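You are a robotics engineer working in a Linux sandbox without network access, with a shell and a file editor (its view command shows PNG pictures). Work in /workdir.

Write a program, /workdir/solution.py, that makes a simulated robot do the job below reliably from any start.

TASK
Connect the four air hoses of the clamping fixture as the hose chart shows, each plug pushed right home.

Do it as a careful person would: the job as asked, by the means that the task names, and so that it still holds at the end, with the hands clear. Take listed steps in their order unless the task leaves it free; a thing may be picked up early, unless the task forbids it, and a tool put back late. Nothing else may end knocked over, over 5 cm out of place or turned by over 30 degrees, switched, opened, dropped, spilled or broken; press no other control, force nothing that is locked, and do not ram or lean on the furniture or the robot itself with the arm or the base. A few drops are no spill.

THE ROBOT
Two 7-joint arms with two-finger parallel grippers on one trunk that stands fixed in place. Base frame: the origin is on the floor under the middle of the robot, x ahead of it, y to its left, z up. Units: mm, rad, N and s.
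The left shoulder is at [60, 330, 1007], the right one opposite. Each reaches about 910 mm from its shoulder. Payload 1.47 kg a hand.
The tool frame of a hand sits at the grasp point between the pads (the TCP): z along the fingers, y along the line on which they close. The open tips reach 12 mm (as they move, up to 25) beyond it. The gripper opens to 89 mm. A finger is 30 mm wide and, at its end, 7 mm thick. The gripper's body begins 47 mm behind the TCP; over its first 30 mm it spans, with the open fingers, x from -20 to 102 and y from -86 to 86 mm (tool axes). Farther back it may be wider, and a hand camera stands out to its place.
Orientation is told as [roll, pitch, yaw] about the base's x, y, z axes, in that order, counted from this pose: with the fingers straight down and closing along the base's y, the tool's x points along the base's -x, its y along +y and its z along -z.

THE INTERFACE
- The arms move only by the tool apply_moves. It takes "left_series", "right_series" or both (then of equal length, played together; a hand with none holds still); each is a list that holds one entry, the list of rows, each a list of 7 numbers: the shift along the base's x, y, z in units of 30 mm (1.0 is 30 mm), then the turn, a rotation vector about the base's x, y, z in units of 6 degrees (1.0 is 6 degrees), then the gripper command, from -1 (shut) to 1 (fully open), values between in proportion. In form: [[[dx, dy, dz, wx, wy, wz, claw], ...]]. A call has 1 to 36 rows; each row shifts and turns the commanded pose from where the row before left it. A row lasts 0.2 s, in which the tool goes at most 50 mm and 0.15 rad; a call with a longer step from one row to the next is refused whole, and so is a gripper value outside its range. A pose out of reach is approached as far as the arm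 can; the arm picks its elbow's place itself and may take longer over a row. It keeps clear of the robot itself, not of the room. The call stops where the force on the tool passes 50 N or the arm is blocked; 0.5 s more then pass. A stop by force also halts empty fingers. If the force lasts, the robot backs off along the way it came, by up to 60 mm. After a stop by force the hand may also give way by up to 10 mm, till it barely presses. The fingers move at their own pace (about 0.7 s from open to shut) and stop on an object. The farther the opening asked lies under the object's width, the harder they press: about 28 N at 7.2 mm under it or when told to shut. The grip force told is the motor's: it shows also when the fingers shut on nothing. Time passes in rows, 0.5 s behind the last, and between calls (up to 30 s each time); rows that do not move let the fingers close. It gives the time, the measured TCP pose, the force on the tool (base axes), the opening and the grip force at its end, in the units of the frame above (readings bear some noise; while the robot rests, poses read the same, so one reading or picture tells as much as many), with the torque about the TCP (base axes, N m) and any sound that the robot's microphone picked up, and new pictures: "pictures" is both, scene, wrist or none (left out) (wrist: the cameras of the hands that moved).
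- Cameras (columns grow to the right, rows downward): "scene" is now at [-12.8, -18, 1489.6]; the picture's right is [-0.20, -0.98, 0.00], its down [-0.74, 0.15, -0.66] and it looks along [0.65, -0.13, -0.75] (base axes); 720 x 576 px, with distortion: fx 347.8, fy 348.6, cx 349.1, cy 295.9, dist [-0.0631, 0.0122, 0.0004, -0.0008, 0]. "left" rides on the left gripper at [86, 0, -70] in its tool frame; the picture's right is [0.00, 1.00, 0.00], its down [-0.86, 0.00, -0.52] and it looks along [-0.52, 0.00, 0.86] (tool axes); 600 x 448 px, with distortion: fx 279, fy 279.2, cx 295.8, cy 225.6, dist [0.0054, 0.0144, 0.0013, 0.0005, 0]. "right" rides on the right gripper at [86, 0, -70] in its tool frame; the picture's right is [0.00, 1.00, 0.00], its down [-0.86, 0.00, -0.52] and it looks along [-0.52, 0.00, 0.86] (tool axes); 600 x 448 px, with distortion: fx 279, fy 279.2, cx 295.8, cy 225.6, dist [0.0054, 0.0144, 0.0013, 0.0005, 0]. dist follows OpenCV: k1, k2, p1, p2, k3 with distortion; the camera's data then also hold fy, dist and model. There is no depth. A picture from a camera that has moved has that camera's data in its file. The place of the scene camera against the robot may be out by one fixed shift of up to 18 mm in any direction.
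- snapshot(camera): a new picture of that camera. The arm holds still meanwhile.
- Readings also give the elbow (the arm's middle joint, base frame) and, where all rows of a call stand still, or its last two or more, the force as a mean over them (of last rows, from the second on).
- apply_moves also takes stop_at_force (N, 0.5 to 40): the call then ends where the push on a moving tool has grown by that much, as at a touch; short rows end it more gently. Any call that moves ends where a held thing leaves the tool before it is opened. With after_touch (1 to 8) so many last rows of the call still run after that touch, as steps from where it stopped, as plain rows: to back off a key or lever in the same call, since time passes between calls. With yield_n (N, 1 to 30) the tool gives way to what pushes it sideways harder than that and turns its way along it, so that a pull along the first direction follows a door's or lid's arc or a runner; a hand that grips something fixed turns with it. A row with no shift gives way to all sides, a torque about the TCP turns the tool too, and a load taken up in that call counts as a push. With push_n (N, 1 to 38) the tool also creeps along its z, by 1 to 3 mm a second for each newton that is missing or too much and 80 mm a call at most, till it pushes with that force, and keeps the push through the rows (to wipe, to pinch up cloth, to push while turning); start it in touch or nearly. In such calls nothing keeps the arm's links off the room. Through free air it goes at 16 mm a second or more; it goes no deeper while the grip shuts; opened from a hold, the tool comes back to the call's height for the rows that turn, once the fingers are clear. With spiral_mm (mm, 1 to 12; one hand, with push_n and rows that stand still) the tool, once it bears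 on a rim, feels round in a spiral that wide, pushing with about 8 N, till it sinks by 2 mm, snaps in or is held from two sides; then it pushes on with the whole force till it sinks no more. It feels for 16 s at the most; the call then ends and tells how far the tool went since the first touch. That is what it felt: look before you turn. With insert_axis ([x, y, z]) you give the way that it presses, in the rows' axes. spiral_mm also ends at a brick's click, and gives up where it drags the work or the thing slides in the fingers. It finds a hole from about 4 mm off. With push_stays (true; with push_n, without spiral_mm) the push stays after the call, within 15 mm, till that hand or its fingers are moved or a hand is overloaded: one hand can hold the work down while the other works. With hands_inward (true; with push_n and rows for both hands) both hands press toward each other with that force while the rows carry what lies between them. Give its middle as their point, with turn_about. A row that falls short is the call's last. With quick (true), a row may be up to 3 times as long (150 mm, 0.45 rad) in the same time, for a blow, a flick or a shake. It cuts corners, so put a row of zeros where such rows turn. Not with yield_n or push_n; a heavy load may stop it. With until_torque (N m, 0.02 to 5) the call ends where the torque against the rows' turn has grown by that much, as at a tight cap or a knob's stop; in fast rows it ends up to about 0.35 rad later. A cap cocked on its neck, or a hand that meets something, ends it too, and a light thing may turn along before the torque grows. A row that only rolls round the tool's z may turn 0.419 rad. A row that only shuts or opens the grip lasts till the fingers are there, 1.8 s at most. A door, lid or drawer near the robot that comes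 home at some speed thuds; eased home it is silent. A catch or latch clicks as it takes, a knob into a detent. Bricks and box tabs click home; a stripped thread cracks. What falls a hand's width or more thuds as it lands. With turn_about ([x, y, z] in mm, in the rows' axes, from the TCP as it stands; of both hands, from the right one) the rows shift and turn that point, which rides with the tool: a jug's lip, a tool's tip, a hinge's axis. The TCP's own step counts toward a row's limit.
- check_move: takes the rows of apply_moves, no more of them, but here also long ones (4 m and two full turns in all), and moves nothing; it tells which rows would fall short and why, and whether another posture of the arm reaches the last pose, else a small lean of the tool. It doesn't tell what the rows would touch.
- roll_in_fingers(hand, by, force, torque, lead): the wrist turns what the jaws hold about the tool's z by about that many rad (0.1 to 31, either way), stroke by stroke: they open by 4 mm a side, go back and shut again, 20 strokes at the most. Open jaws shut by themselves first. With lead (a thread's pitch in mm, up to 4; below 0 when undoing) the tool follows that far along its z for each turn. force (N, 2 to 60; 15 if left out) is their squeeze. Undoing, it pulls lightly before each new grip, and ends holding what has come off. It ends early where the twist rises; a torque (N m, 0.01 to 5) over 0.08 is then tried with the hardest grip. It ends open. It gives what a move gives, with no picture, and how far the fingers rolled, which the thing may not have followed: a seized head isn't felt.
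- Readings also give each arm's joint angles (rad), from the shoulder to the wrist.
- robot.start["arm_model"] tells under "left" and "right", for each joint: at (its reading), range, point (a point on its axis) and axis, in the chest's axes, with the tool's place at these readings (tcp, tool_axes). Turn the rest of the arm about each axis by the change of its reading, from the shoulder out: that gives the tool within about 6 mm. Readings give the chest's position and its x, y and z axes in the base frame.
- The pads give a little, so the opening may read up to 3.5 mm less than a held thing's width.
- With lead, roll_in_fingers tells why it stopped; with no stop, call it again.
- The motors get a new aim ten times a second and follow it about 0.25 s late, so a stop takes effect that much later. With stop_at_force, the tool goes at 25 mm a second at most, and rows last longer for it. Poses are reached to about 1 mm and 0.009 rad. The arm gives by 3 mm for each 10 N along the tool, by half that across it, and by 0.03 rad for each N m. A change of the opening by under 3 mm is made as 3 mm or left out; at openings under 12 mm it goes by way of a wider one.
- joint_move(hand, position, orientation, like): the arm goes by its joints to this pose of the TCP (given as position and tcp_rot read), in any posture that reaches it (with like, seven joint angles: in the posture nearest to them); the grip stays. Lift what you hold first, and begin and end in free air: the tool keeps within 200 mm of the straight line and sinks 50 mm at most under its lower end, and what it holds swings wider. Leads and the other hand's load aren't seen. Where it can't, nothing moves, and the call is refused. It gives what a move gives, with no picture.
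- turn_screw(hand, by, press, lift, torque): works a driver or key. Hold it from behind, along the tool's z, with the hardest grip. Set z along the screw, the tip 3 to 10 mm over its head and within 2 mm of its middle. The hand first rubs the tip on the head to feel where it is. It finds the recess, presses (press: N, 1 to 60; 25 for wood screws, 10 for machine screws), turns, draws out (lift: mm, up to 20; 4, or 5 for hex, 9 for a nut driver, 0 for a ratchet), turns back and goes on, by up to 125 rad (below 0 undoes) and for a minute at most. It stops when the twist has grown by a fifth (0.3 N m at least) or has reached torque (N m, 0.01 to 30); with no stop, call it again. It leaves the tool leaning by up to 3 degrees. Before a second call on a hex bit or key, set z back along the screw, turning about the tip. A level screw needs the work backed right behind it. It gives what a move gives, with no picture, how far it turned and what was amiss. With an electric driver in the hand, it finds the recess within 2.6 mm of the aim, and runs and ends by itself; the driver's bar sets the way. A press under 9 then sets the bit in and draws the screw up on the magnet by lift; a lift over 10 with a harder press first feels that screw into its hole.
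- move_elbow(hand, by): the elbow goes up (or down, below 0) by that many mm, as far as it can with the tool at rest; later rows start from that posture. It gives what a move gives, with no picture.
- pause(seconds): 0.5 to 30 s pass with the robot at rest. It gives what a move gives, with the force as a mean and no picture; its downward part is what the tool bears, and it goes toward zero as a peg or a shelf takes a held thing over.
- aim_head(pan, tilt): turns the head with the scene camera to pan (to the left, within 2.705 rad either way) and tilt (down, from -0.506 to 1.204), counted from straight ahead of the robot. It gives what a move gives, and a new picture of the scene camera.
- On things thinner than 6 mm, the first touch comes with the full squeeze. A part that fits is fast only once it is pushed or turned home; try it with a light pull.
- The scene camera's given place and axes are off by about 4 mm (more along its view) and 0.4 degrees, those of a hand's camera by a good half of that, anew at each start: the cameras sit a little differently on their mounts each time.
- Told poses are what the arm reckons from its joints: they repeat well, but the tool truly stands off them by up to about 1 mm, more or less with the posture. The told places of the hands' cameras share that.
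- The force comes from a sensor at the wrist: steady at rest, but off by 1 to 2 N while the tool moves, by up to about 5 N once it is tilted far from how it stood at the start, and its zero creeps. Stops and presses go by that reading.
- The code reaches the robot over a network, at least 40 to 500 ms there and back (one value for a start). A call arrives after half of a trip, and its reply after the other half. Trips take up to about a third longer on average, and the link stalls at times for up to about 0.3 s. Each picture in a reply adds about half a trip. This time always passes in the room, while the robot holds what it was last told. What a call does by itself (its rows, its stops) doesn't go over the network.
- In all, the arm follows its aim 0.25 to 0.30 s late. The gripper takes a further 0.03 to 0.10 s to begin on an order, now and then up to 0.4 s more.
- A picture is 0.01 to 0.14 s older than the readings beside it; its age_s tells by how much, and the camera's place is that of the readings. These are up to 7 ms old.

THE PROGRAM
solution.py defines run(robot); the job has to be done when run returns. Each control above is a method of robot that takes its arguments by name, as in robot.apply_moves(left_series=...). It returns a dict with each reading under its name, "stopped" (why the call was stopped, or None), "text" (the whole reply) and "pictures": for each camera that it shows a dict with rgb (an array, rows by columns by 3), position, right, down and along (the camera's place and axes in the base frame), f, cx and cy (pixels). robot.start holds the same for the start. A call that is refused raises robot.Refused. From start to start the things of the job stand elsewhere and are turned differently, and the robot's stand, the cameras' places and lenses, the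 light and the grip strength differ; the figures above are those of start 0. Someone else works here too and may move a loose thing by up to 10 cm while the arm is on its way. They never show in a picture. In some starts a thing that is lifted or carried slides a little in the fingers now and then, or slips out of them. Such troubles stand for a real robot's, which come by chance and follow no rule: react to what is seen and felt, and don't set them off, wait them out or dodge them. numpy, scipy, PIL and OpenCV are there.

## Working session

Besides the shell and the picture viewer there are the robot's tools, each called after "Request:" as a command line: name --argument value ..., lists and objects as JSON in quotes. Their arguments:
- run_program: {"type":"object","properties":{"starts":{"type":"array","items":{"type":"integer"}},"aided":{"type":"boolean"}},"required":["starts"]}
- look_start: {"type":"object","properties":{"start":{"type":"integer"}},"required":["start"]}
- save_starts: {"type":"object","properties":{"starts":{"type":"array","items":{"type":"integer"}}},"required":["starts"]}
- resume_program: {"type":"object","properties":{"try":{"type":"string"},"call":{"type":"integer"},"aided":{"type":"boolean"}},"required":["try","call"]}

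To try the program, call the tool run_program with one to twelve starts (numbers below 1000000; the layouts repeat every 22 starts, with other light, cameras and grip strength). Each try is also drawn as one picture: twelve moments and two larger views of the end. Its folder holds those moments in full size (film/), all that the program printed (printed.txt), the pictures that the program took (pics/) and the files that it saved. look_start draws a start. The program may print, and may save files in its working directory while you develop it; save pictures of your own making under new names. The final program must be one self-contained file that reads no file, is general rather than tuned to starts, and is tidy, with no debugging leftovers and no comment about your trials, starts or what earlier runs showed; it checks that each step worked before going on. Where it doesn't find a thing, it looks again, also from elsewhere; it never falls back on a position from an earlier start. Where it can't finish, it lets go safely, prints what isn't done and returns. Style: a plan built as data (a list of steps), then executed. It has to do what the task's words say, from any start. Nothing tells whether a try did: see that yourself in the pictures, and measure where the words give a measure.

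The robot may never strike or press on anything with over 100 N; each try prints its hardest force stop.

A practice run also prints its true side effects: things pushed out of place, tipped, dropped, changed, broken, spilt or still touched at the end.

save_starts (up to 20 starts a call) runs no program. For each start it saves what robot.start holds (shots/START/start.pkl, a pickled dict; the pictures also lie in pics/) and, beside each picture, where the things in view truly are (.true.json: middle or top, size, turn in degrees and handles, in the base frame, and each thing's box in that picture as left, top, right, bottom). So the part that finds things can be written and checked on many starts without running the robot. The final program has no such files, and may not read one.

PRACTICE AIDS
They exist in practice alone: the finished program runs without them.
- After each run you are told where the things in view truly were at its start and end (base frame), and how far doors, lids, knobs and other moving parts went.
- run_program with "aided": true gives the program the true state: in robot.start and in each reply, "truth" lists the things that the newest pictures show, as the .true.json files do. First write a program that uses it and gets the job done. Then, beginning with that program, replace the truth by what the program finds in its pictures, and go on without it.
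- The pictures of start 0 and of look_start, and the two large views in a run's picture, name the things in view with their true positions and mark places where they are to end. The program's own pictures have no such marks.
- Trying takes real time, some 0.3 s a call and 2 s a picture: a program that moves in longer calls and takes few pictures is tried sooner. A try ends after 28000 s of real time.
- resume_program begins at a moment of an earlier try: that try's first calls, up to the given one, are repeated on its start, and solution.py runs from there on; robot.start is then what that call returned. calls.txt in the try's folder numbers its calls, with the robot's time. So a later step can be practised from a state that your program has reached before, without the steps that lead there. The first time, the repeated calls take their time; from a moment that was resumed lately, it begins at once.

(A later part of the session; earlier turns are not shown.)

View /workdir/tmp/m.png

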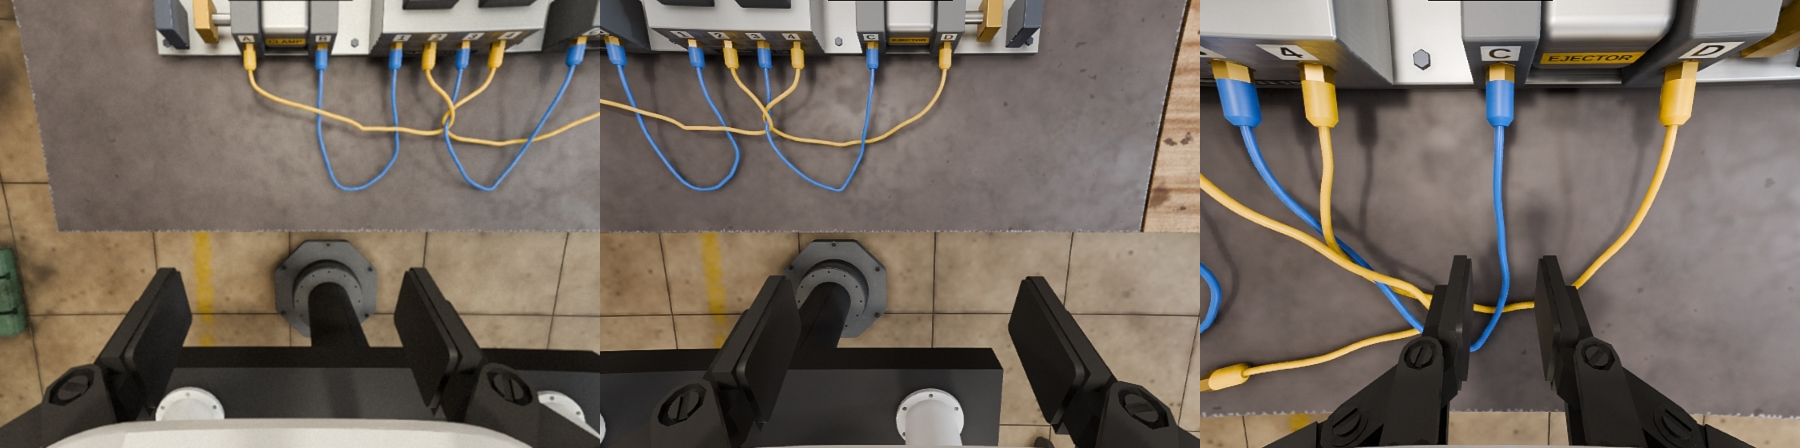

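Request:
run_program --starts '[233,237,220,221,222,224,225,226,227,228,229,231]'

```text
start 233: the program ran to its end; ended at 944 s after 432 calls; force stops 0; side effects: none; picture: runs/053_start233/film.png
truly, at the start (base frame, mm): blue air hose middle [625.0, 230.0, 743.0]; blue hose plug middle [593.0, 447.0, 748.0], turned 8.0 degrees; blue hose plug middle [656.0, 12.0, 748.0], turned 7.0 degrees; yellow air hose middle [604.0, 144.0, 745.0]; yellow hose plug middle [594.0, 364.0, 748.0], turned 2.0 degrees; yellow hose plug middle [622.0, -75.0, 748.0], turned -160.0 degrees; blue air hose middle [508.0, -41.0, 743.0]; blue hose plug middle [553.0, 174.0, 748.0], turned 168.0 degrees; blue hose plug middle [463.0, -257.0, 748.0], turned -12.0 degrees; yellow air hose middle [606.0, -40.0, 744.0]; yellow hose plug middle [646.0, 176.0, 748.0], turned 176.0 degrees; yellow hose plug middle [579.0, -258.0, 748.0], turned -7.0 degrees
truly, at the end (base frame, mm): blue air hose middle [581.0, 106.0, 767.0]; blue hose plug middle [675.0, 195.0, 787.0], turned -90.0 degrees; blue hose plug middle [675.0, 96.0, 787.0], turned -89.0 degrees; yellow air hose middle [610.0, 129.0, 784.0]; yellow hose plug middle [675.0, 292.0, 787.0], turned -90.0 degrees; yellow hose plug middle [675.0, 52.0, 787.0], turned -93.0 degrees; blue air hose middle [570.0, -41.0, 767.0]; blue hose plug middle [675.0, 8.0, 787.0], turned -90.0 degrees; blue hose plug middle [675.0, -135.0, 787.0], turned -90.0 degrees; yellow air hose middle [605.0, -80.0, 782.0]; yellow hose plug middle [675.0, -36.0, 787.0], turned -91.0 degrees; yellow hose plug middle [675.0, -232.0, 787.0], turned 90.0 degrees
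find the fixture and read the chart: done
feel the table: done
make room for plug 1: the plug had to be drawn from the fixture first
make room for plug 2: done
make room for plug 1: done
make room for plug 4: done
make room for plug 3: done
yellow plug into port 2: done
blue plug into port 1: the plug had to be laid free first
yellow plug into port 4: the plug had to be laid free first
blue plug into port 3: done
blue plug into port 1: the plug had to be laid free first
blue plug into port 1: done
yellow plug into port 4: done
make room for plug B: done
make room for plug D: done
make room for plug A: done
make room for plug C: done
blue plug into port B: done
blue plug into port C: done
yellow plug into port D: done
yellow plug into port A: done
check the hoses against the chart: done
take the hands clear: done

start 237: the program ran to its end; ended at 1070 s after 487 calls; force stops 0; side effects: none; picture: runs/053_start237/film.png
truly, at the start (base frame, mm): blue air hose middle [609.0, 92.0, 743.0]; blue hose plug middle [609.0, 312.0, 748.0], turned -180.0 degrees; blue hose plug middle [610.0, -128.0, 748.0], turned 0.0 degrees; yellow air hose middle [494.0, -13.0, 743.0]; yellow hose plug middle [478.0, 207.0, 748.0], turned 4.0 degrees; yellow hose plug middle [509.0, -232.0, 748.0], turned -175.0 degrees; blue air hose middle [526.0, -318.0, 743.0]; blue hose plug middle [551.0, -99.0, 748.0], turned 174.0 degrees; blue hose plug middle [502.0, -537.0, 748.0], turned -6.0 degrees; yellow air hose middle [647.0, -283.0, 743.0]; yellow hose plug middle [639.0, -64.0, 748.0], turned 2.0 degrees; yellow hose plug middle [655.0, -503.0, 748.0], turned -177.0 degrees
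truly, at the end (base frame, mm): blue air hose middle [563.0, 37.0, 765.0]; blue hose plug middle [675.0, 95.0, 787.0], turned -90.0 degrees; blue hose plug middle [675.0, -4.0, 787.0], turned -92.0 degrees; yellow air hose middle [594.0, 39.0, 771.0]; yellow hose plug middle [675.0, 192.0, 787.0], turned -92.0 degrees; yellow hose plug middle [675.0, -48.0, 787.0], turned -92.0 degrees; blue air hose middle [565.0, -171.0, 763.0]; blue hose plug middle [675.0, -92.0, 787.0], turned -85.0 degrees; blue hose plug middle [675.0, -235.0, 787.0], turned -90.0 degrees; yellow air hose middle [608.0, -185.0, 772.0]; yellow hose plug middle [675.0, -136.0, 787.0], turned -95.0 degrees; yellow hose plug middle [675.0, -332.0, 787.0], turned 90.0 degrees
find the fixture and read the chart: done
feel the table: done
make room for plug 1: done
make room for plug 4: the plug had to be drawn from the fixture first
make room for plug 4: done
make room for plug 3: done
make room for plug 2: done
yellow plug into port 4: the plug had to be laid free first
blue plug into port 1: the plug had to be laid free first
blue plug into port 1: done
yellow plug into port 2: done
blue plug into port 3: the plug had to be laid free first
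blue plug into port 3: done
yellow plug into port 4: the fingers came down on something
yellow plug into port 4: the plug had to be laid free first
yellow plug into port 4: done
make room for plug B: done
make room for plug D: the plug had to be drawn from the fixture first
make room for plug D: done
make room for plug C: done
make room for plug A: done
blue plug into port B: done
blue plug into port C: done
yellow plug into port D: done
yellow plug into port A: done
check the hoses against the chart: done
take the hands clear: done

start 220: the program ran to its end; ended at 814 s after 433 calls; force stops 0; side effects: none; picture: runs/053_start220/film.png
truly, at the start (base frame, mm): blue air hose middle [601.0, -54.0, 743.0]; blue hose plug middle [595.0, 166.0, 748.0], turned -178.0 degrees; blue hose plug middle [607.0, -274.0, 748.0], turned 1.0 degrees; yellow air hose middle [536.0, 70.0, 743.0]; yellow hose plug middle [538.0, 290.0, 748.0], turned -1.0 degrees; yellow hose plug middle [533.0, -150.0, 748.0], turned 180.0 degrees; blue air hose middle [492.0, -313.0, 743.0]; blue hose plug middle [497.0, -93.0, 748.0], turned 179.0 degrees; blue hose plug middle [488.0, -533.0, 748.0], turned -1.0 degrees; yellow air hose middle [553.0, -184.0, 743.0]; yellow hose plug middle [591.0, 32.0, 748.0], turned -10.0 degrees; yellow hose plug middle [515.0, -401.0, 748.0], turned 171.0 degrees
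truly, at the end (base frame, mm): blue air hose middle [567.0, -4.0, 768.0]; blue hose plug middle [675.0, 45.0, 787.0], turned -90.0 degrees; blue hose plug middle [675.0, -54.0, 787.0], turned 92.0 degrees; yellow air hose middle [575.0, 12.0, 771.0]; yellow hose plug middle [675.0, 142.0, 787.0], turned -90.0 degrees; yellow hose plug middle [675.0, -98.0, 787.0], turned 92.0 degrees; blue air hose middle [564.0, -222.0, 766.0]; blue hose plug middle [675.0, -142.0, 787.0], turned -87.0 degrees; blue hose plug middle [675.0, -285.0, 787.0], turned -90.0 degrees; yellow air hose middle [569.0, -290.0, 764.0]; yellow hose plug middle [675.0, -186.0, 787.0], turned -89.0 degrees; yellow hose plug middle [675.0, -382.0, 787.0], turned -90.0 degrees
find the fixture and read the chart: done
feel the table: done
make room for plug 1: done
make room for plug 4: done
make room for plug 2: done
make room for plug 3: done
blue plug into port 1: done
yellow plug into port 4: the plug had to be laid free first
yellow plug into port 4: the plug had to be laid free first
yellow plug into port 4: done
yellow plug into port 2: the plug had to be laid free first
yellow plug into port 2: done
blue plug into port 3: done
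make room for plug B: done
make room for plug D: done
make room for plug A: done
make room for plug C: done
blue plug into port B: done
blue plug into port C: done
yellow plug into port D: done
yellow plug into port A: done
check the hoses against the chart: done
take the hands clear: done

start 221: the program ran to its end; ended at 783 s after 402 calls; force stops 0; side effects: none; picture: runs/053_start221/film.png
truly, at the start (base frame, mm): blue air hose middle [463.0, 44.0, 743.0]; blue hose plug middle [443.0, 264.0, 748.0], turned 4.0 degrees; blue hose plug middle [490.0, -174.0, 748.0], turned 6.0 degrees; yellow air hose middle [481.0, 194.0, 743.0]; yellow hose plug middle [461.0, 413.0, 748.0], turned 4.0 degrees; yellow hose plug middle [493.0, -26.0, 748.0], turned 3.0 degrees; blue air hose middle [483.0, -278.0, 743.0]; blue hose plug middle [451.0, -60.0, 748.0], turned -171.0 degrees; blue hose plug middle [516.0, -495.0, 748.0], turned 8.0 degrees; yellow air hose middle [549.0, -244.0, 743.0]; yellow hose plug middle [546.0, -24.0, 748.0], turned 1.0 degrees; yellow hose plug middle [552.0, -464.0, 748.0], turned -179.0 degrees
truly, at the end (base frame, mm): blue air hose middle [513.0, 87.0, 765.0]; blue hose plug middle [625.0, 145.0, 787.0], turned -89.0 degrees; blue hose plug middle [625.0, 46.0, 787.0], turned 92.0 degrees; yellow air hose middle [526.0, 116.0, 764.0]; yellow hose plug middle [625.0, 242.0, 787.0], turned -91.0 degrees; yellow hose plug middle [625.0, 2.0, 787.0], turned 93.0 degrees; blue air hose middle [514.0, -121.0, 765.0]; blue hose plug middle [625.0, -42.0, 787.0], turned -89.0 degrees; blue hose plug middle [625.0, -185.0, 787.0], turned -90.0 degrees; yellow air hose middle [519.0, -189.0, 764.0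]; yellow hose plug middle [625.0, -86.0, 787.0], turned -88.0 degrees; yellow hose plug middle [625.0, -282.0, 787.0], turned -90.0 degrees
find the fixture and read the chart: done
feel the table: done
make room for plug 4: done
make room for plug 2: done
make room for plug 1: done
make room for plug 3: done
yellow plug into port 4: done
yellow plug into port 2: done
blue plug into port 1: the plug had to be laid free first
blue plug into port 1: done
blue plug into port 3: done
make room for plug D: done
make room for plug C: done
make room for plug A: done
make room for plug B: done
blue plug into port B: the plug had to be laid free first
blue plug into port B: done
blue plug into port C: done
yellow plug into port D: done
yellow plug into port A: done
check the hoses against the chart: done
take the hands clear: done

start 222: the program ran to its end; ended at 930 s after 459 calls; force stops 0; side effects: none; picture: runs/053_start222/film.png
truly, at the start (base frame, mm): blue air hose middle [596.0, 177.0, 743.0]; blue hose plug middle [593.0, 397.0, 748.0], turned -179.0 degrees; blue hose plug middle [600.0, -43.0, 748.0], turned 1.0 degrees; yellow air hose middle [440.0, 153.0, 743.0]; yellow hose plug middle [410.0, 369.0, 748.0], turned 11.0 degrees; yellow hose plug middle [427.0, -65.0, 748.0], turned -13.0 degrees; blue air hose middle [508.0, -5.0, 743.0]; blue hose plug middle [522.0, 214.0, 748.0], turned 177.0 degrees; blue hose plug middle [495.0, -225.0, 748.0], turned -3.0 degrees; yellow air hose middle [555.0, -112.0, 744.0]; yellow hose plug middle [512.0, 104.0, 748.0], turned -147.0 degrees; yellow hose plug middle [597.0, -328.0, 748.0], turned 11.0 degrees
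truly, at the end (base frame, mm): blue air hose middle [529.0, 156.0, 769.0]; blue hose plug middle [625.0, 245.0, 787.0], turned -90.0 degrees; blue hose plug middle [625.0, 146.0, 787.0], turned -89.0 degrees; yellow air hose middle [524.0, 216.0, 772.0]; yellow hose plug middle [625.0, 342.0, 787.0], turned -90.0 degrees; yellow hose plug middle [625.0, 102.0, 787.0], turned -91.0 degrees; blue air hose middle [518.0, 4.0, 763.0]; blue hose plug middle [625.0, 58.0, 787.0], turned -86.0 degrees; blue hose plug middle [625.0, -85.0, 787.0], turned -90.0 degrees; yellow air hose middle [520.0, -80.0, 768.0]; yellow hose plug middle [625.0, 14.0, 787.0], turned 90.0 degrees; yellow hose plug middle [625.0, -182.0, 787.0], turned 90.0 degrees
find the fixture and read the chart: done
feel the table: done
make room for plug 1: the plug had to be drawn from the fixture first
make room for plug 3: done
make room for plug 1: done
make room for plug 4: done
make room for plug 2: done
blue plug into port 3: done
blue plug into port 1: done
yellow plug into port 2: done
yellow plug into port 4: the fingers came down on something
yellow plug into port 4: the plug had to be laid free first
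yellow plug into port 4: done
make room for plug B: done
make room for plug D: done
make room for plug C: done
make room for plug A: done
blue plug into port B: the plug slipped out of the fingers
blue plug into port B: done
blue plug into port C: the plug had to be laid free first
blue plug into port C: done
yellow plug into port D: done
yellow plug into port A: done
check the hoses against the chart: done
take the hands clear: done

start 224: the program ran to its end; ended at 1423 s after 575 calls; force stops 0; side effects: none; picture: runs/053_start224/film.png
truly, at the start (base frame, mm): blue air hose middle [621.0, 232.0, 744.0]; blue hose plug middle [635.0, 452.0, 748.0], turned 177.0 degrees; blue hose plug middle [611.0, 13.0, 748.0], turned -2.0 degrees; yellow air hose middle [539.0, 229.0, 745.0]; yellow hose plug middle [519.0, 448.0, 748.0], turned 3.0 degrees; yellow hose plug middle [588.0, 17.0, 748.0], turned -146.0 degrees; blue air hose middle [537.0, 20.0, 743.0]; blue hose plug middle [580.0, 236.0, 748.0], turned 169.0 degrees; blue hose plug middle [497.0, -196.0, 748.0], turned -11.0 degrees; yellow air hose middle [620.0, -83.0, 743.0]; yellow hose plug middle [636.0, 137.0, 748.0], turned -4.0 degrees; yellow hose plug middle [605.0, -302.0, 748.0], turned 177.0 degrees
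truly, at the end (base frame, mm): blue air hose middle [564.0, 189.0, 765.0]; blue hose plug middle [675.0, 245.0, 787.0], turned -87.0 degrees; blue hose plug middle [675.0, 146.0, 787.0], turned 91.0 degrees; yellow air hose middle [630.0, 202.0, 797.0]; yellow hose plug middle [675.0, 342.0, 787.0], turned 90.0 degrees; yellow hose plug middle [675.0, 102.0, 787.0], turned -89.0 degrees; blue air hose middle [572.0, -1.0, 766.0]; blue hose plug middle [675.0, 58.0, 787.0], turned 90.0 degrees; blue hose plug middle [675.0, -85.0, 787.0], turned -94.0 degrees; yellow air hose middle [601.0, -38.0, 780.0]; yellow hose plug middle [675.0, 15.0, 787.0], turned -92.0 degrees; yellow hose plug middle [675.0, -182.0, 787.0], turned -91.0 degrees
find the fixture and read the chart: done
feel the table: done
make room for plug 4: the plug had to be drawn from the fixture first
make room for plug 1: done
make room for plug 4: done
make room for plug 3: done
make room for plug 2: done
blue plug into port 1: the plug had to be laid free first
yellow plug into port 2: done
blue plug into port 3: done
yellow plug into port 4: done
blue plug into port 1: done
make room for plug B: done
make room for plug D: done
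make room for plug A: done
make room for plug C: done
blue plug into port B: done
blue plug into port C: done
yellow plug into port D: done
yellow plug into port A: the fingers came down on something
yellow plug into port A: the fingers came down on something
yellow plug into port A: the hose had to be drawn back onto the table first
yellow plug into port A: the plug had to be laid free first
yellow plug into port A: the plug had to be laid free first
yellow plug into port A: the plug had to be laid free first
yellow plug into port A: the plug had to be laid free first
yellow plug into port A: done
check the hoses against the chart: done
take the hands clear: done

start 225: the program ran to its end; ended at 1225 s after 475 calls; force stops 0; side effects: none; picture: runs/053_start225/film.png
truly, at the start (base frame, mm): blue air hose middle [577.0, -4.0, 743.0]; blue hose plug middle [600.0, 215.0, 748.0], turned 174.0 degrees; blue hose plug middle [555.0, -223.0, 748.0], turned -6.0 degrees; yellow air hose middle [426.0, 43.0, 743.0]; yellow hose plug middle [449.0, 262.0, 748.0], turned -6.0 degrees; yellow hose plug middle [403.0, -175.0, 748.0], turned -8.0 degrees; blue air hose middle [426.0, -186.0, 744.0]; blue hose plug middle [454.0, 33.0, 748.0], turned 168.0 degrees; blue hose plug middle [420.0, -406.0, 748.0], turned -1.0 degrees; yellow air hose middle [503.0, -232.0, 743.0]; yellow hose plug middle [532.0, -14.0, 748.0], turned -8.0 degrees; yellow hose plug middle [473.0, -450.0, 748.0], turned 173.0 degrees
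truly, at the end (base frame, mm): blue air hose middle [513.0, 44.0, 763.0]; blue hose plug middle [625.0, 95.0, 787.0], turned -89.0 degrees; blue hose plug middle [625.0, -4.0, 787.0], turned 93.0 degrees; yellow air hose middle [551.0, 32.0, 778.0]; yellow hose plug middle [625.0, 192.0, 787.0], turned -90.0 degrees; yellow hose plug middle [625.0, -48.0, 787.0], turned -89.0 degrees; blue air hose middle [517.0, -163.0, 766.0]; blue hose plug middle [625.0, -92.0, 787.0], turned -87.0 degrees; blue hose plug middle [625.0, -235.0, 787.0], turned -91.0 degrees; yellow air hose middle [541.0, -188.0, 779.0]; yellow hose plug middle [625.0, -136.0, 787.0], turned -89.0 degrees; yellow hose plug middle [625.0, -331.0, 787.0], turned -89.0 degrees
find the fixture and read the chart: done
feel the table: done
make room for plug 1: done
make room for plug 4: done
make room for plug 3: done
make room for plug 2: done
blue plug into port 1: done
yellow plug into port 4: the plug had to be laid free first
yellow plug into port 4: the plug had to be laid free first
yellow plug into port 4: done
blue plug into port 3: done
yellow plug into port 2: the fingers came down on something
yellow plug into port 2: the plug had to be laid free first
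yellow plug into port 2: done
make room for plug B: the plug had to be drawn from the fixture first
make room for plug B: done
make room for plug A: done
make room for plug C: done
make room for plug D: done
blue plug into port B: done
blue plug into port C: done
yellow plug into port D: the plug had to be laid free first
yellow plug into port D: done
yellow plug into port A: done
check the hoses against the chart: done
take the hands clear: done

start 226: the program ran to its end; ended at 865 s after 449 calls; force stops 0; side effects: none; picture: runs/053_start226/film.png
truly, at the start (base frame, mm): blue air hose middle [589.0, 212.0, 743.0]; blue hose plug middle [597.0, 431.0, 748.0], turned 178.0 degrees; blue hose plug middle [582.0, -8.0, 748.0], turned -2.0 degrees; yellow air hose middle [404.0, 68.0, 743.0]; yellow hose plug middle [404.0, 288.0, 748.0], turned 0.0 degrees; yellow hose plug middle [403.0, -152.0, 748.0], turned -179.0 degrees; blue air hose middle [459.0, -211.0, 743.0]; blue hose plug middle [404.0, 2.0, 748.0], turned -165.0 degrees; blue hose plug middle [515.0, -424.0, 748.0], turned 15.0 degrees; yellow air hose middle [502.0, -37.0, 743.0]; yellow hose plug middle [451.0, 177.0, 748.0], turned 13.0 degrees; yellow hose plug middle [551.0, -251.0, 748.0], turned -166.0 degrees
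truly, at the end (base frame, mm): blue air hose middle [513.0, 138.0, 764.0]; blue hose plug middle [625.0, 195.0, 787.0], turned -90.0 degrees; blue hose plug middle [625.0, 96.0, 787.0], turned -91.0 degrees; yellow air hose middle [524.0, 166.0, 772.0]; yellow hose plug middle [625.0, 292.0, 787.0], turned -92.0 degrees; yellow hose plug middle [625.0, 52.0, 787.0], turned -91.0 degrees; blue air hose middle [536.0, -109.0, 765.0]; blue hose plug middle [625.0, 8.0, 787.0], turned 87.0 degrees; blue hose plug middle [625.0, -135.0, 787.0], turned -92.0 degrees; yellow air hose middle [518.0, -128.0, 765.0]; yellow hose plug middle [625.0, -36.0, 787.0], turned 87.0 degrees; yellow hose plug middle [625.0, -232.0, 787.0], turned -90.0 degrees
find the fixture and read the chart: done
feel the table: done
make room for plug 1: the plug had to be drawn from the fixture first
make room for plug 1: done
make room for plug 4: done
make room for plug 2: done
make room for plug 3: done
blue plug into port 1: done
yellow plug into port 4: the plug had to be laid free first
yellow plug into port 4: done
yellow plug into port 2: done
blue plug into port 3: done
make room for plug B: done
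make room for plug D: done
make room for plug C: done
make room for plug A: done
blue plug into port B: done
blue plug into port C: done
yellow plug into port D: the plug had to be laid free first
yellow plug into port D: the plug had to be laid free first
yellow plug into port D: done
yellow plug into port A: done
check the hoses against the chart: done
take the hands clear: done

start 227: the program ran to its end; ended at 1232 s after 584 calls; force stops 0; side effects: none; picture: runs/053_start227/film.png
truly, at the start (base frame, mm): blue air hose middle [571.0, 128.0, 743.0]; blue hose plug middle [547.0, 344.0, 748.0], turned -166.0 degrees; blue hose plug middle [565.0, -92.0, 748.0], turned -4.0 degrees; yellow air hose middle [599.0, 16.0, 746.0]; yellow hose plug middle [518.0, 210.0, 748.0], turned 31.0 degrees; yellow hose plug middle [596.0, -199.0, 748.0], turned 167.0 degrees; blue air hose middle [512.0, -269.0, 743.0]; blue hose plug middle [451.0, -57.0, 748.0], turned -164.0 degrees; blue hose plug middle [573.0, -480.0, 748.0], turned 16.0 degrees; yellow air hose middle [462.0, -211.0, 743.0]; yellow hose plug middle [408.0, 2.0, 748.0], turned 14.0 degrees; yellow hose plug middle [515.0, -424.0, 748.0], turned -165.0 degrees
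truly, at the end (base frame, mm): blue air hose middle [512.0, 44.0, 765.0]; blue hose plug middle [625.0, 95.0, 787.0], turned -89.0 degrees; blue hose plug middle [625.0, -4.0, 787.0], turned 98.0 degrees; yellow air hose middle [536.0, 45.0, 773.0]; yellow hose plug middle [625.0, 192.0, 787.0], turned -90.0 degrees; yellow hose plug middle [625.0, -48.0, 787.0], turned -83.0 degrees; blue air hose middle [521.0, -143.0, 763.0]; blue hose plug middle [625.0, -92.0, 787.0], turned 89.0 degrees; blue hose plug middle [625.0, -235.0, 787.0], turned 91.0 degrees; yellow air hose middle [519.0, -240.0, 765.0]; yellow hose plug middle [625.0, -136.0, 787.0], turned -88.0 degrees; yellow hose plug middle [625.0, -332.0, 787.0], turned -91.0 degrees
find the fixture and read the chart: done
feel the table: done
make room for plug 2: the plug had to be drawn from the fixture first
make room for plug 1: the plug had to be laid free first
make room for plug 1: done
make room for plug 2: done
make room for plug 3: done
make room for plug 4: done
blue plug into port 1: done
yellow plug into port 2: the plug had to be laid free first
yellow plug into port 2: done
blue plug into port 3: the plug had to be laid free first
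blue plug into port 3: the fingers came down on something
blue plug into port 3: the plug had to be laid free first
yellow plug into port 4: done
blue plug into port 3: the fingers came down on something
blue plug into port 3: the fingers came down on something
blue plug into port 3: the plug had to be laid free first
blue plug into port 3: the plug had to be laid free first
blue plug into port 3: done
make room for plug B: done
make room for plug C: done
make room for plug D: done
make room for plug A: done
blue plug into port B: done
blue plug into port C: done
yellow plug into port D: done
yellow plug into port A: done
check the hoses against the chart: done
take the hands clear: done

start 228: the program ran to its end; ended at 896 s after 465 calls; force stops 0; side effects: none; picture: runs/053_start228/film.png
truly, at the start (base frame, mm): blue air hose middle [612.0, 177.0, 743.0]; blue hose plug middle [578.0, 395.0, 748.0], turned -171.0 degrees; blue hose plug middle [645.0, -40.0, 748.0], turned 9.0 degrees; yellow air hose middle [480.0, 43.0, 743.0]; yellow hose plug middle [452.0, 261.0, 748.0], turned 7.0 degrees; yellow hose plug middle [508.0, -175.0, 748.0], turned -171.0 degrees; blue air hose middle [542.0, -92.0, 744.0]; blue hose plug middle [502.0, 124.0, 748.0], turned -166.0 degrees; blue hose plug middle [555.0, -311.0, 748.0], turned -4.0 degrees; yellow air hose middle [604.0, -222.0, 743.0]; yellow hose plug middle [573.0, -5.0, 748.0], turned 8.0 degrees; yellow hose plug middle [634.0, -441.0, 748.0], turned 7.0 degrees
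truly, at the end (base frame, mm): blue air hose middle [577.0, 71.0, 764.0]; blue hose plug middle [675.0, 145.0, 787.0], turned -88.0 degrees; blue hose plug middle [675.0, 46.0, 787.0], turned 91.0 degrees; yellow air hose middle [586.0, 94.0, 770.0]; yellow hose plug middle [675.0, 242.0, 787.0], turned -88.0 degrees; yellow hose plug middle [675.0, 2.0, 787.0], turned -113.0 degrees; blue air hose middle [574.0, -97.0, 764.0]; blue hose plug middle [675.0, -42.0, 787.0], turned 92.0 degrees; blue hose plug middle [675.0, -185.0, 787.0], turned 90.0 degrees; yellow air hose middle [569.0, -189.0, 764.0]; yellow hose plug middle [675.0, -86.0, 787.0], turned 88.0 degrees; yellow hose plug middle [675.0, -282.0, 787.0], turned -87.0 degrees
find the fixture and read the chart: done
feel the table: done
make room for plug 1: the plug had to be drawn from the fixture first
make room for plug 1: done
make room for plug 4: done
make room for plug 2: done
make room for plug 3: done
blue plug into port 1: the plug had to be laid free first
blue plug into port 1: done
yellow plug into port 4: the plug had to be laid free first
yellow plug into port 4: done
yellow plug into port 2: done
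blue plug into port 3: the plug had to be laid free first
blue plug into port 3: done
make room for plug D: done
make room for plug C: done
make room for plug B: done
make room for plug A: done
blue plug into port B: done
blue plug into port C: done
yellow plug into port D: done
yellow plug into port A: done
check the hoses against the chart: done
take the hands clear: done

start 229: the program ran to its end; ended at 810 s after 424 calls; force stops 0; side effects: none; picture: runs/053_start229/film.png
truly, at the start (base frame, mm): blue air hose middle [610.0, 234.0, 743.0]; blue hose plug middle [574.0, 451.0, 748.0], turned -170.0 degrees; blue hose plug middle [647.0, 17.0, 748.0], turned 9.0 degrees; yellow air hose middle [524.0, 287.0, 743.0]; yellow hose plug middle [526.0, 507.0, 748.0], turned -1.0 degrees; yellow hose plug middle [521.0, 67.0, 748.0], turned -179.0 degrees; blue air hose middle [561.0, 31.0, 745.0]; blue hose plug middle [588.0, 248.0, 748.0], turned 175.0 degrees; blue hose plug middle [514.0, -184.0, 748.0], turned -25.0 degrees; yellow air hose middle [528.0, -68.0, 743.0]; yellow hose plug middle [488.0, 148.0, 748.0], turned 2.0 degrees; yellow hose plug middle [568.0, -285.0, 748.0], turned 6.0 degrees
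truly, at the end (base frame, mm): blue air hose middle [563.0, 189.0, 765.0]; blue hose plug middle [675.0, 245.0, 787.0], turned -90.0 degrees; blue hose plug middle [675.0, 146.0, 787.0], turned -93.0 degrees; yellow air hose middle [582.0, 199.0, 774.0]; yellow hose plug middle [675.0, 342.0, 787.0], turned -93.0 degrees; yellow hose plug middle [675.0, 102.0, 787.0], turned -91.0 degrees; blue air hose middle [627.0, 6.0, 761.0]; blue hose plug middle [675.0, 58.0, 787.0], turned 90.0 degrees; blue hose plug middle [675.0, -85.0, 787.0], turned -90.0 degrees; yellow air hose middle [569.0, -91.0, 764.0]; yellow hose plug middle [675.0, 14.0, 787.0], turned -89.0 degrees; yellow hose plug middle [675.0, -182.0, 787.0], turned -91.0 degrees
find the fixture and read the chart: done
feel the table: done
make room for plug 1: the plug had to be drawn from the fixture first
make room for plug 1: done
make room for plug 3: done
make room for plug 2: done
make room for plug 4: done
blue plug into port 1: done
yellow plug into port 2: done
blue plug into port 3: the plug had to be laid free first
yellow plug into port 4: done
blue plug into port 3: the plug had to be laid free first
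blue plug into port 3: done
make room for plug B: done
make room for plug D: done
make room for plug A: done
make room for plug C: done
blue plug into port B: done
blue plug into port C: done
yellow plug into port D: done
yellow plug into port A: the plug slipped out of the fingers
yellow plug into port A: done
check the hoses against the chart: done
take the hands clear: done

start 231: the program ran to its end; ended at 802 s after 387 calls; force stops 0; side effects: none; picture: runs/053_start231/film.png
truly, at the start (base frame, mm): blue air hose middle [606.0, 93.0, 743.0]; blue hose plug middle [600.0, 313.0, 748.0], turned -178.0 degrees; blue hose plug middle [612.0, -127.0, 748.0], turned 1.0 degrees; yellow air hose middle [546.0, -26.0, 743.0]; yellow hose plug middle [563.0, 193.0, 748.0], turned -5.0 degrees; yellow hose plug middle [529.0, -245.0, 748.0], turned 176.0 degrees; blue air hose middle [493.0, -168.0, 743.0]; blue hose plug middle [497.0, 52.0, 748.0], turned 179.0 degrees; blue hose plug middle [489.0, -388.0, 748.0], turned -1.0 degrees; yellow air hose middle [586.0, -278.0, 743.0]; yellow hose plug middle [556.0, -60.0, 748.0], turned 8.0 degrees; yellow hose plug middle [615.0, -496.0, 748.0], turned -172.0 degrees
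truly, at the end (base frame, mm): blue air hose middle [563.0, 37.0, 764.0]; blue hose plug middle [675.0, 95.0, 787.0], turned -89.0 degrees; blue hose plug middle [675.0, -4.0, 787.0], turned 93.0 degrees; yellow air hose middle [574.0, 65.0, 772.0]; yellow hose plug middle [675.0, 192.0, 787.0], turned -93.0 degrees; yellow hose plug middle [675.0, -48.0, 787.0], turned -91.0 degrees; blue air hose middle [564.0, -171.0, 766.0]; blue hose plug middle [675.0, -92.0, 787.0], turned -88.0 degrees; blue hose plug middle [675.0, -235.0, 787.0], turned -90.0 degrees; yellow air hose middle [569.0, -239.0, 764.0]; yellow hose plug middle [675.0, -136.0, 787.0], turned -89.0 degrees; yellow hose plug middle [675.0, -332.0, 787.0], turned -89.0 degrees
find the fixture and read the chart: done
feel the table: done
make room for plug 1: the plug had to be drawn from the fixture first
make room for plug 1: done
make room for plug 4: done
make room for plug 2: done
make room for plug 3: done
blue plug into port 1: done
yellow plug into port 4: done
yellow plug into port 2: done
blue plug into port 3: done
make room for plug B: done
make room for plug D: done
make room for plug A: done
make room for plug C: done
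blue plug into port B: done
blue plug into port C: done
yellow plug into port D: done
yellow plug into port A: done
check the hoses against the chart: done
take the hands clear: done
```

```bash
cd /workdir; md5sum solution.py src_v12/solution_tidy.py runs/053_start231/solution.py; grep -nE "open\(|pickle|imread|imwrite|DBG|truth" solution.py; head -22 solution.py; echo; grep -c "slipped" runs/05[23]_*/printed.txt | grep -v ":0"; grep -c "drawn back onto" runs/05[23]_*/printed.txt | grep -v ":0"; grep -c "did not stay" runs/05[23]_*/printed.txt | grep -v ":0"; grep -c "came down" runs/05[23]_*/printed.txt | grep -v ":0"; grep -l "Not done\|In doubt" runs/05[23]_*/printed.txt; python3 - <<'E'
import cv2,numpy as np,glob,os
rows=[]
for D in ('053_start224','053_start229'):
    fs=sorted(glob.glob(f'runs/{D}/pics/*.png'),key=lambda x:int(os.path.basename(x).split('_')[0]))[-2:]
    rows.append(np.hstack([cv2.resize(cv2.imread(f)[:260],None,fx=1.4,fy=1.4,interpolation=cv2.INTER_CUBIC) for f in fs]))
cv2.imwrite('tmp/m.png',np.vstack(rows))
E
```

```text
86ff4d6c7af84f27a8ce7d063606b46a  solution.py
86ff4d6c7af84f27a8ce7d063606b46a  src_v12/solution_tidy.py
86ff4d6c7af84f27a8ce7d063606b46a  runs/053_start231/solution.py
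"""Connects the four air hoses of the clamping fixture as the hose chart shows.

Units are mm, N and degrees.  A hand's pose is (x, y, z, heading, lean, roll): the
heading is the way in which the camera side of the hand points, the lean tips the
fingers toward that side, and the roll turns the hand about the heading.
"""
from contextlib import suppress
from dataclasses import dataclass, replace
from itertools import combinations, cycle, permutations, product
from typing import Callable

import cv2
import numpy as np
from scipy import ndimage, optimize, spatial
from scipy.spatial.transform import Rotation

# The fixture, from the middle of its row of ports: places to the left, heights.
PORTS = {"A": 262.0, "B": 166.0, "1": 66.0, "2": 22.0,
         "3": -22.0, "4": -66.0, "C": -166.0, "D": -262.0}
PORT_HEIGHT = 47.2
LABEL_RISE = 20.5
TABLE_EDGE = -262.0  # the depth of the table's near edge

runs/052_start210/printed.txt:1
runs/052_start212/printed.txt:1
runs/052_start215/printed.txt:2
runs/052_start216/printed.txt:1
runs/052_start218/printed.txt:1
runs/053_start222/printed.txt:1
runs/053_start229/printed.txt:1
runs/052_start215/printed.txt:1
runs/052_start218/printed.txt:1
runs/053_start224/printed.txt:1
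runs/052_start218/printed.txt:1
runs/052_start210/printed.txt:2
runs/052_start215/printed.txt:2
runs/052_start216/printed.txt:1
runs/052_start219/printed.txt:1
runs/053_start222/printed.txt:1
runs/053_start224/printed.txt:2
runs/053_start225/printed.txt:1
runs/053_start227/printed.txt:3
runs/053_start237/printed.txt:1
```

View /workdir/tmp/m.png

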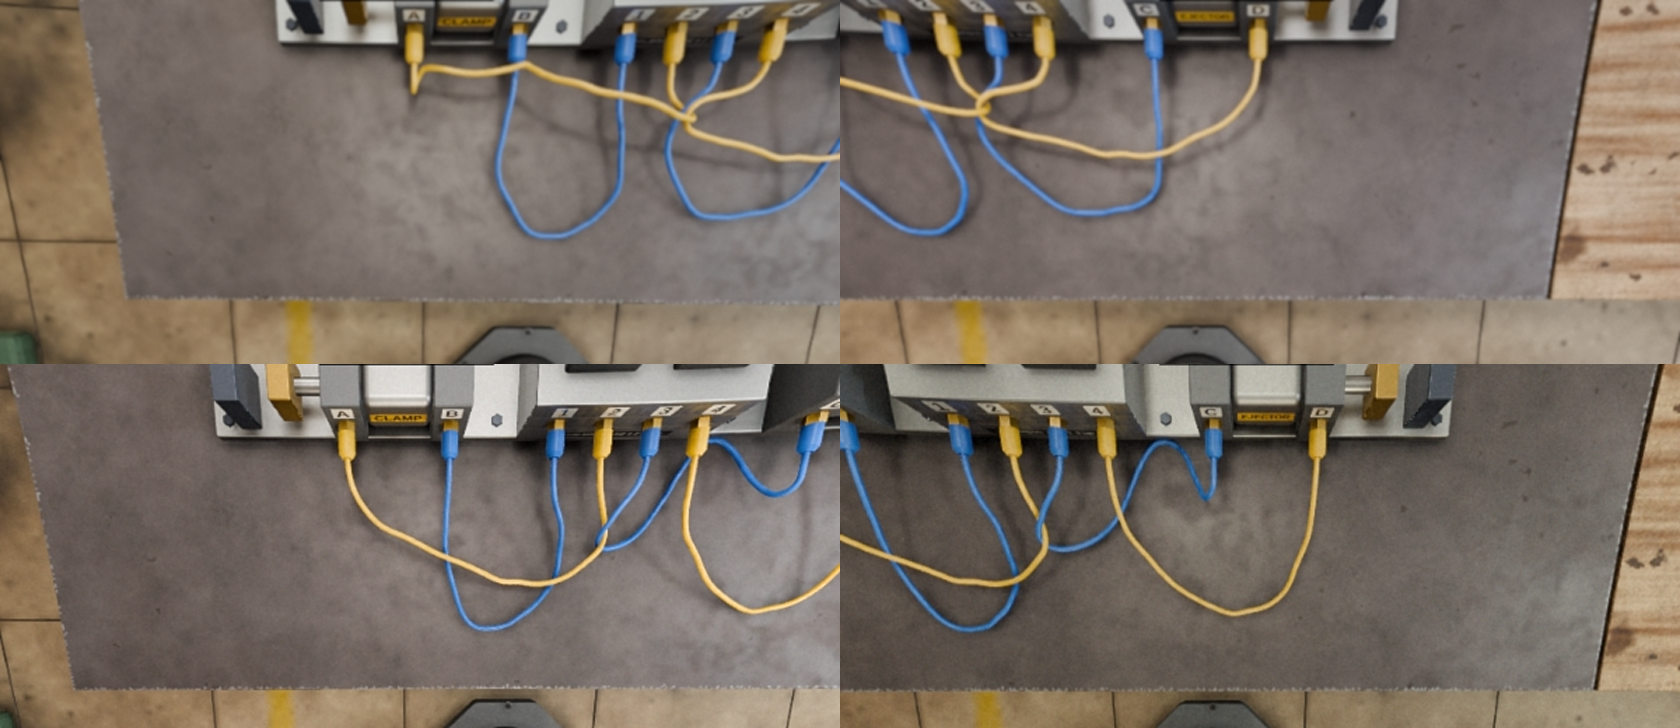

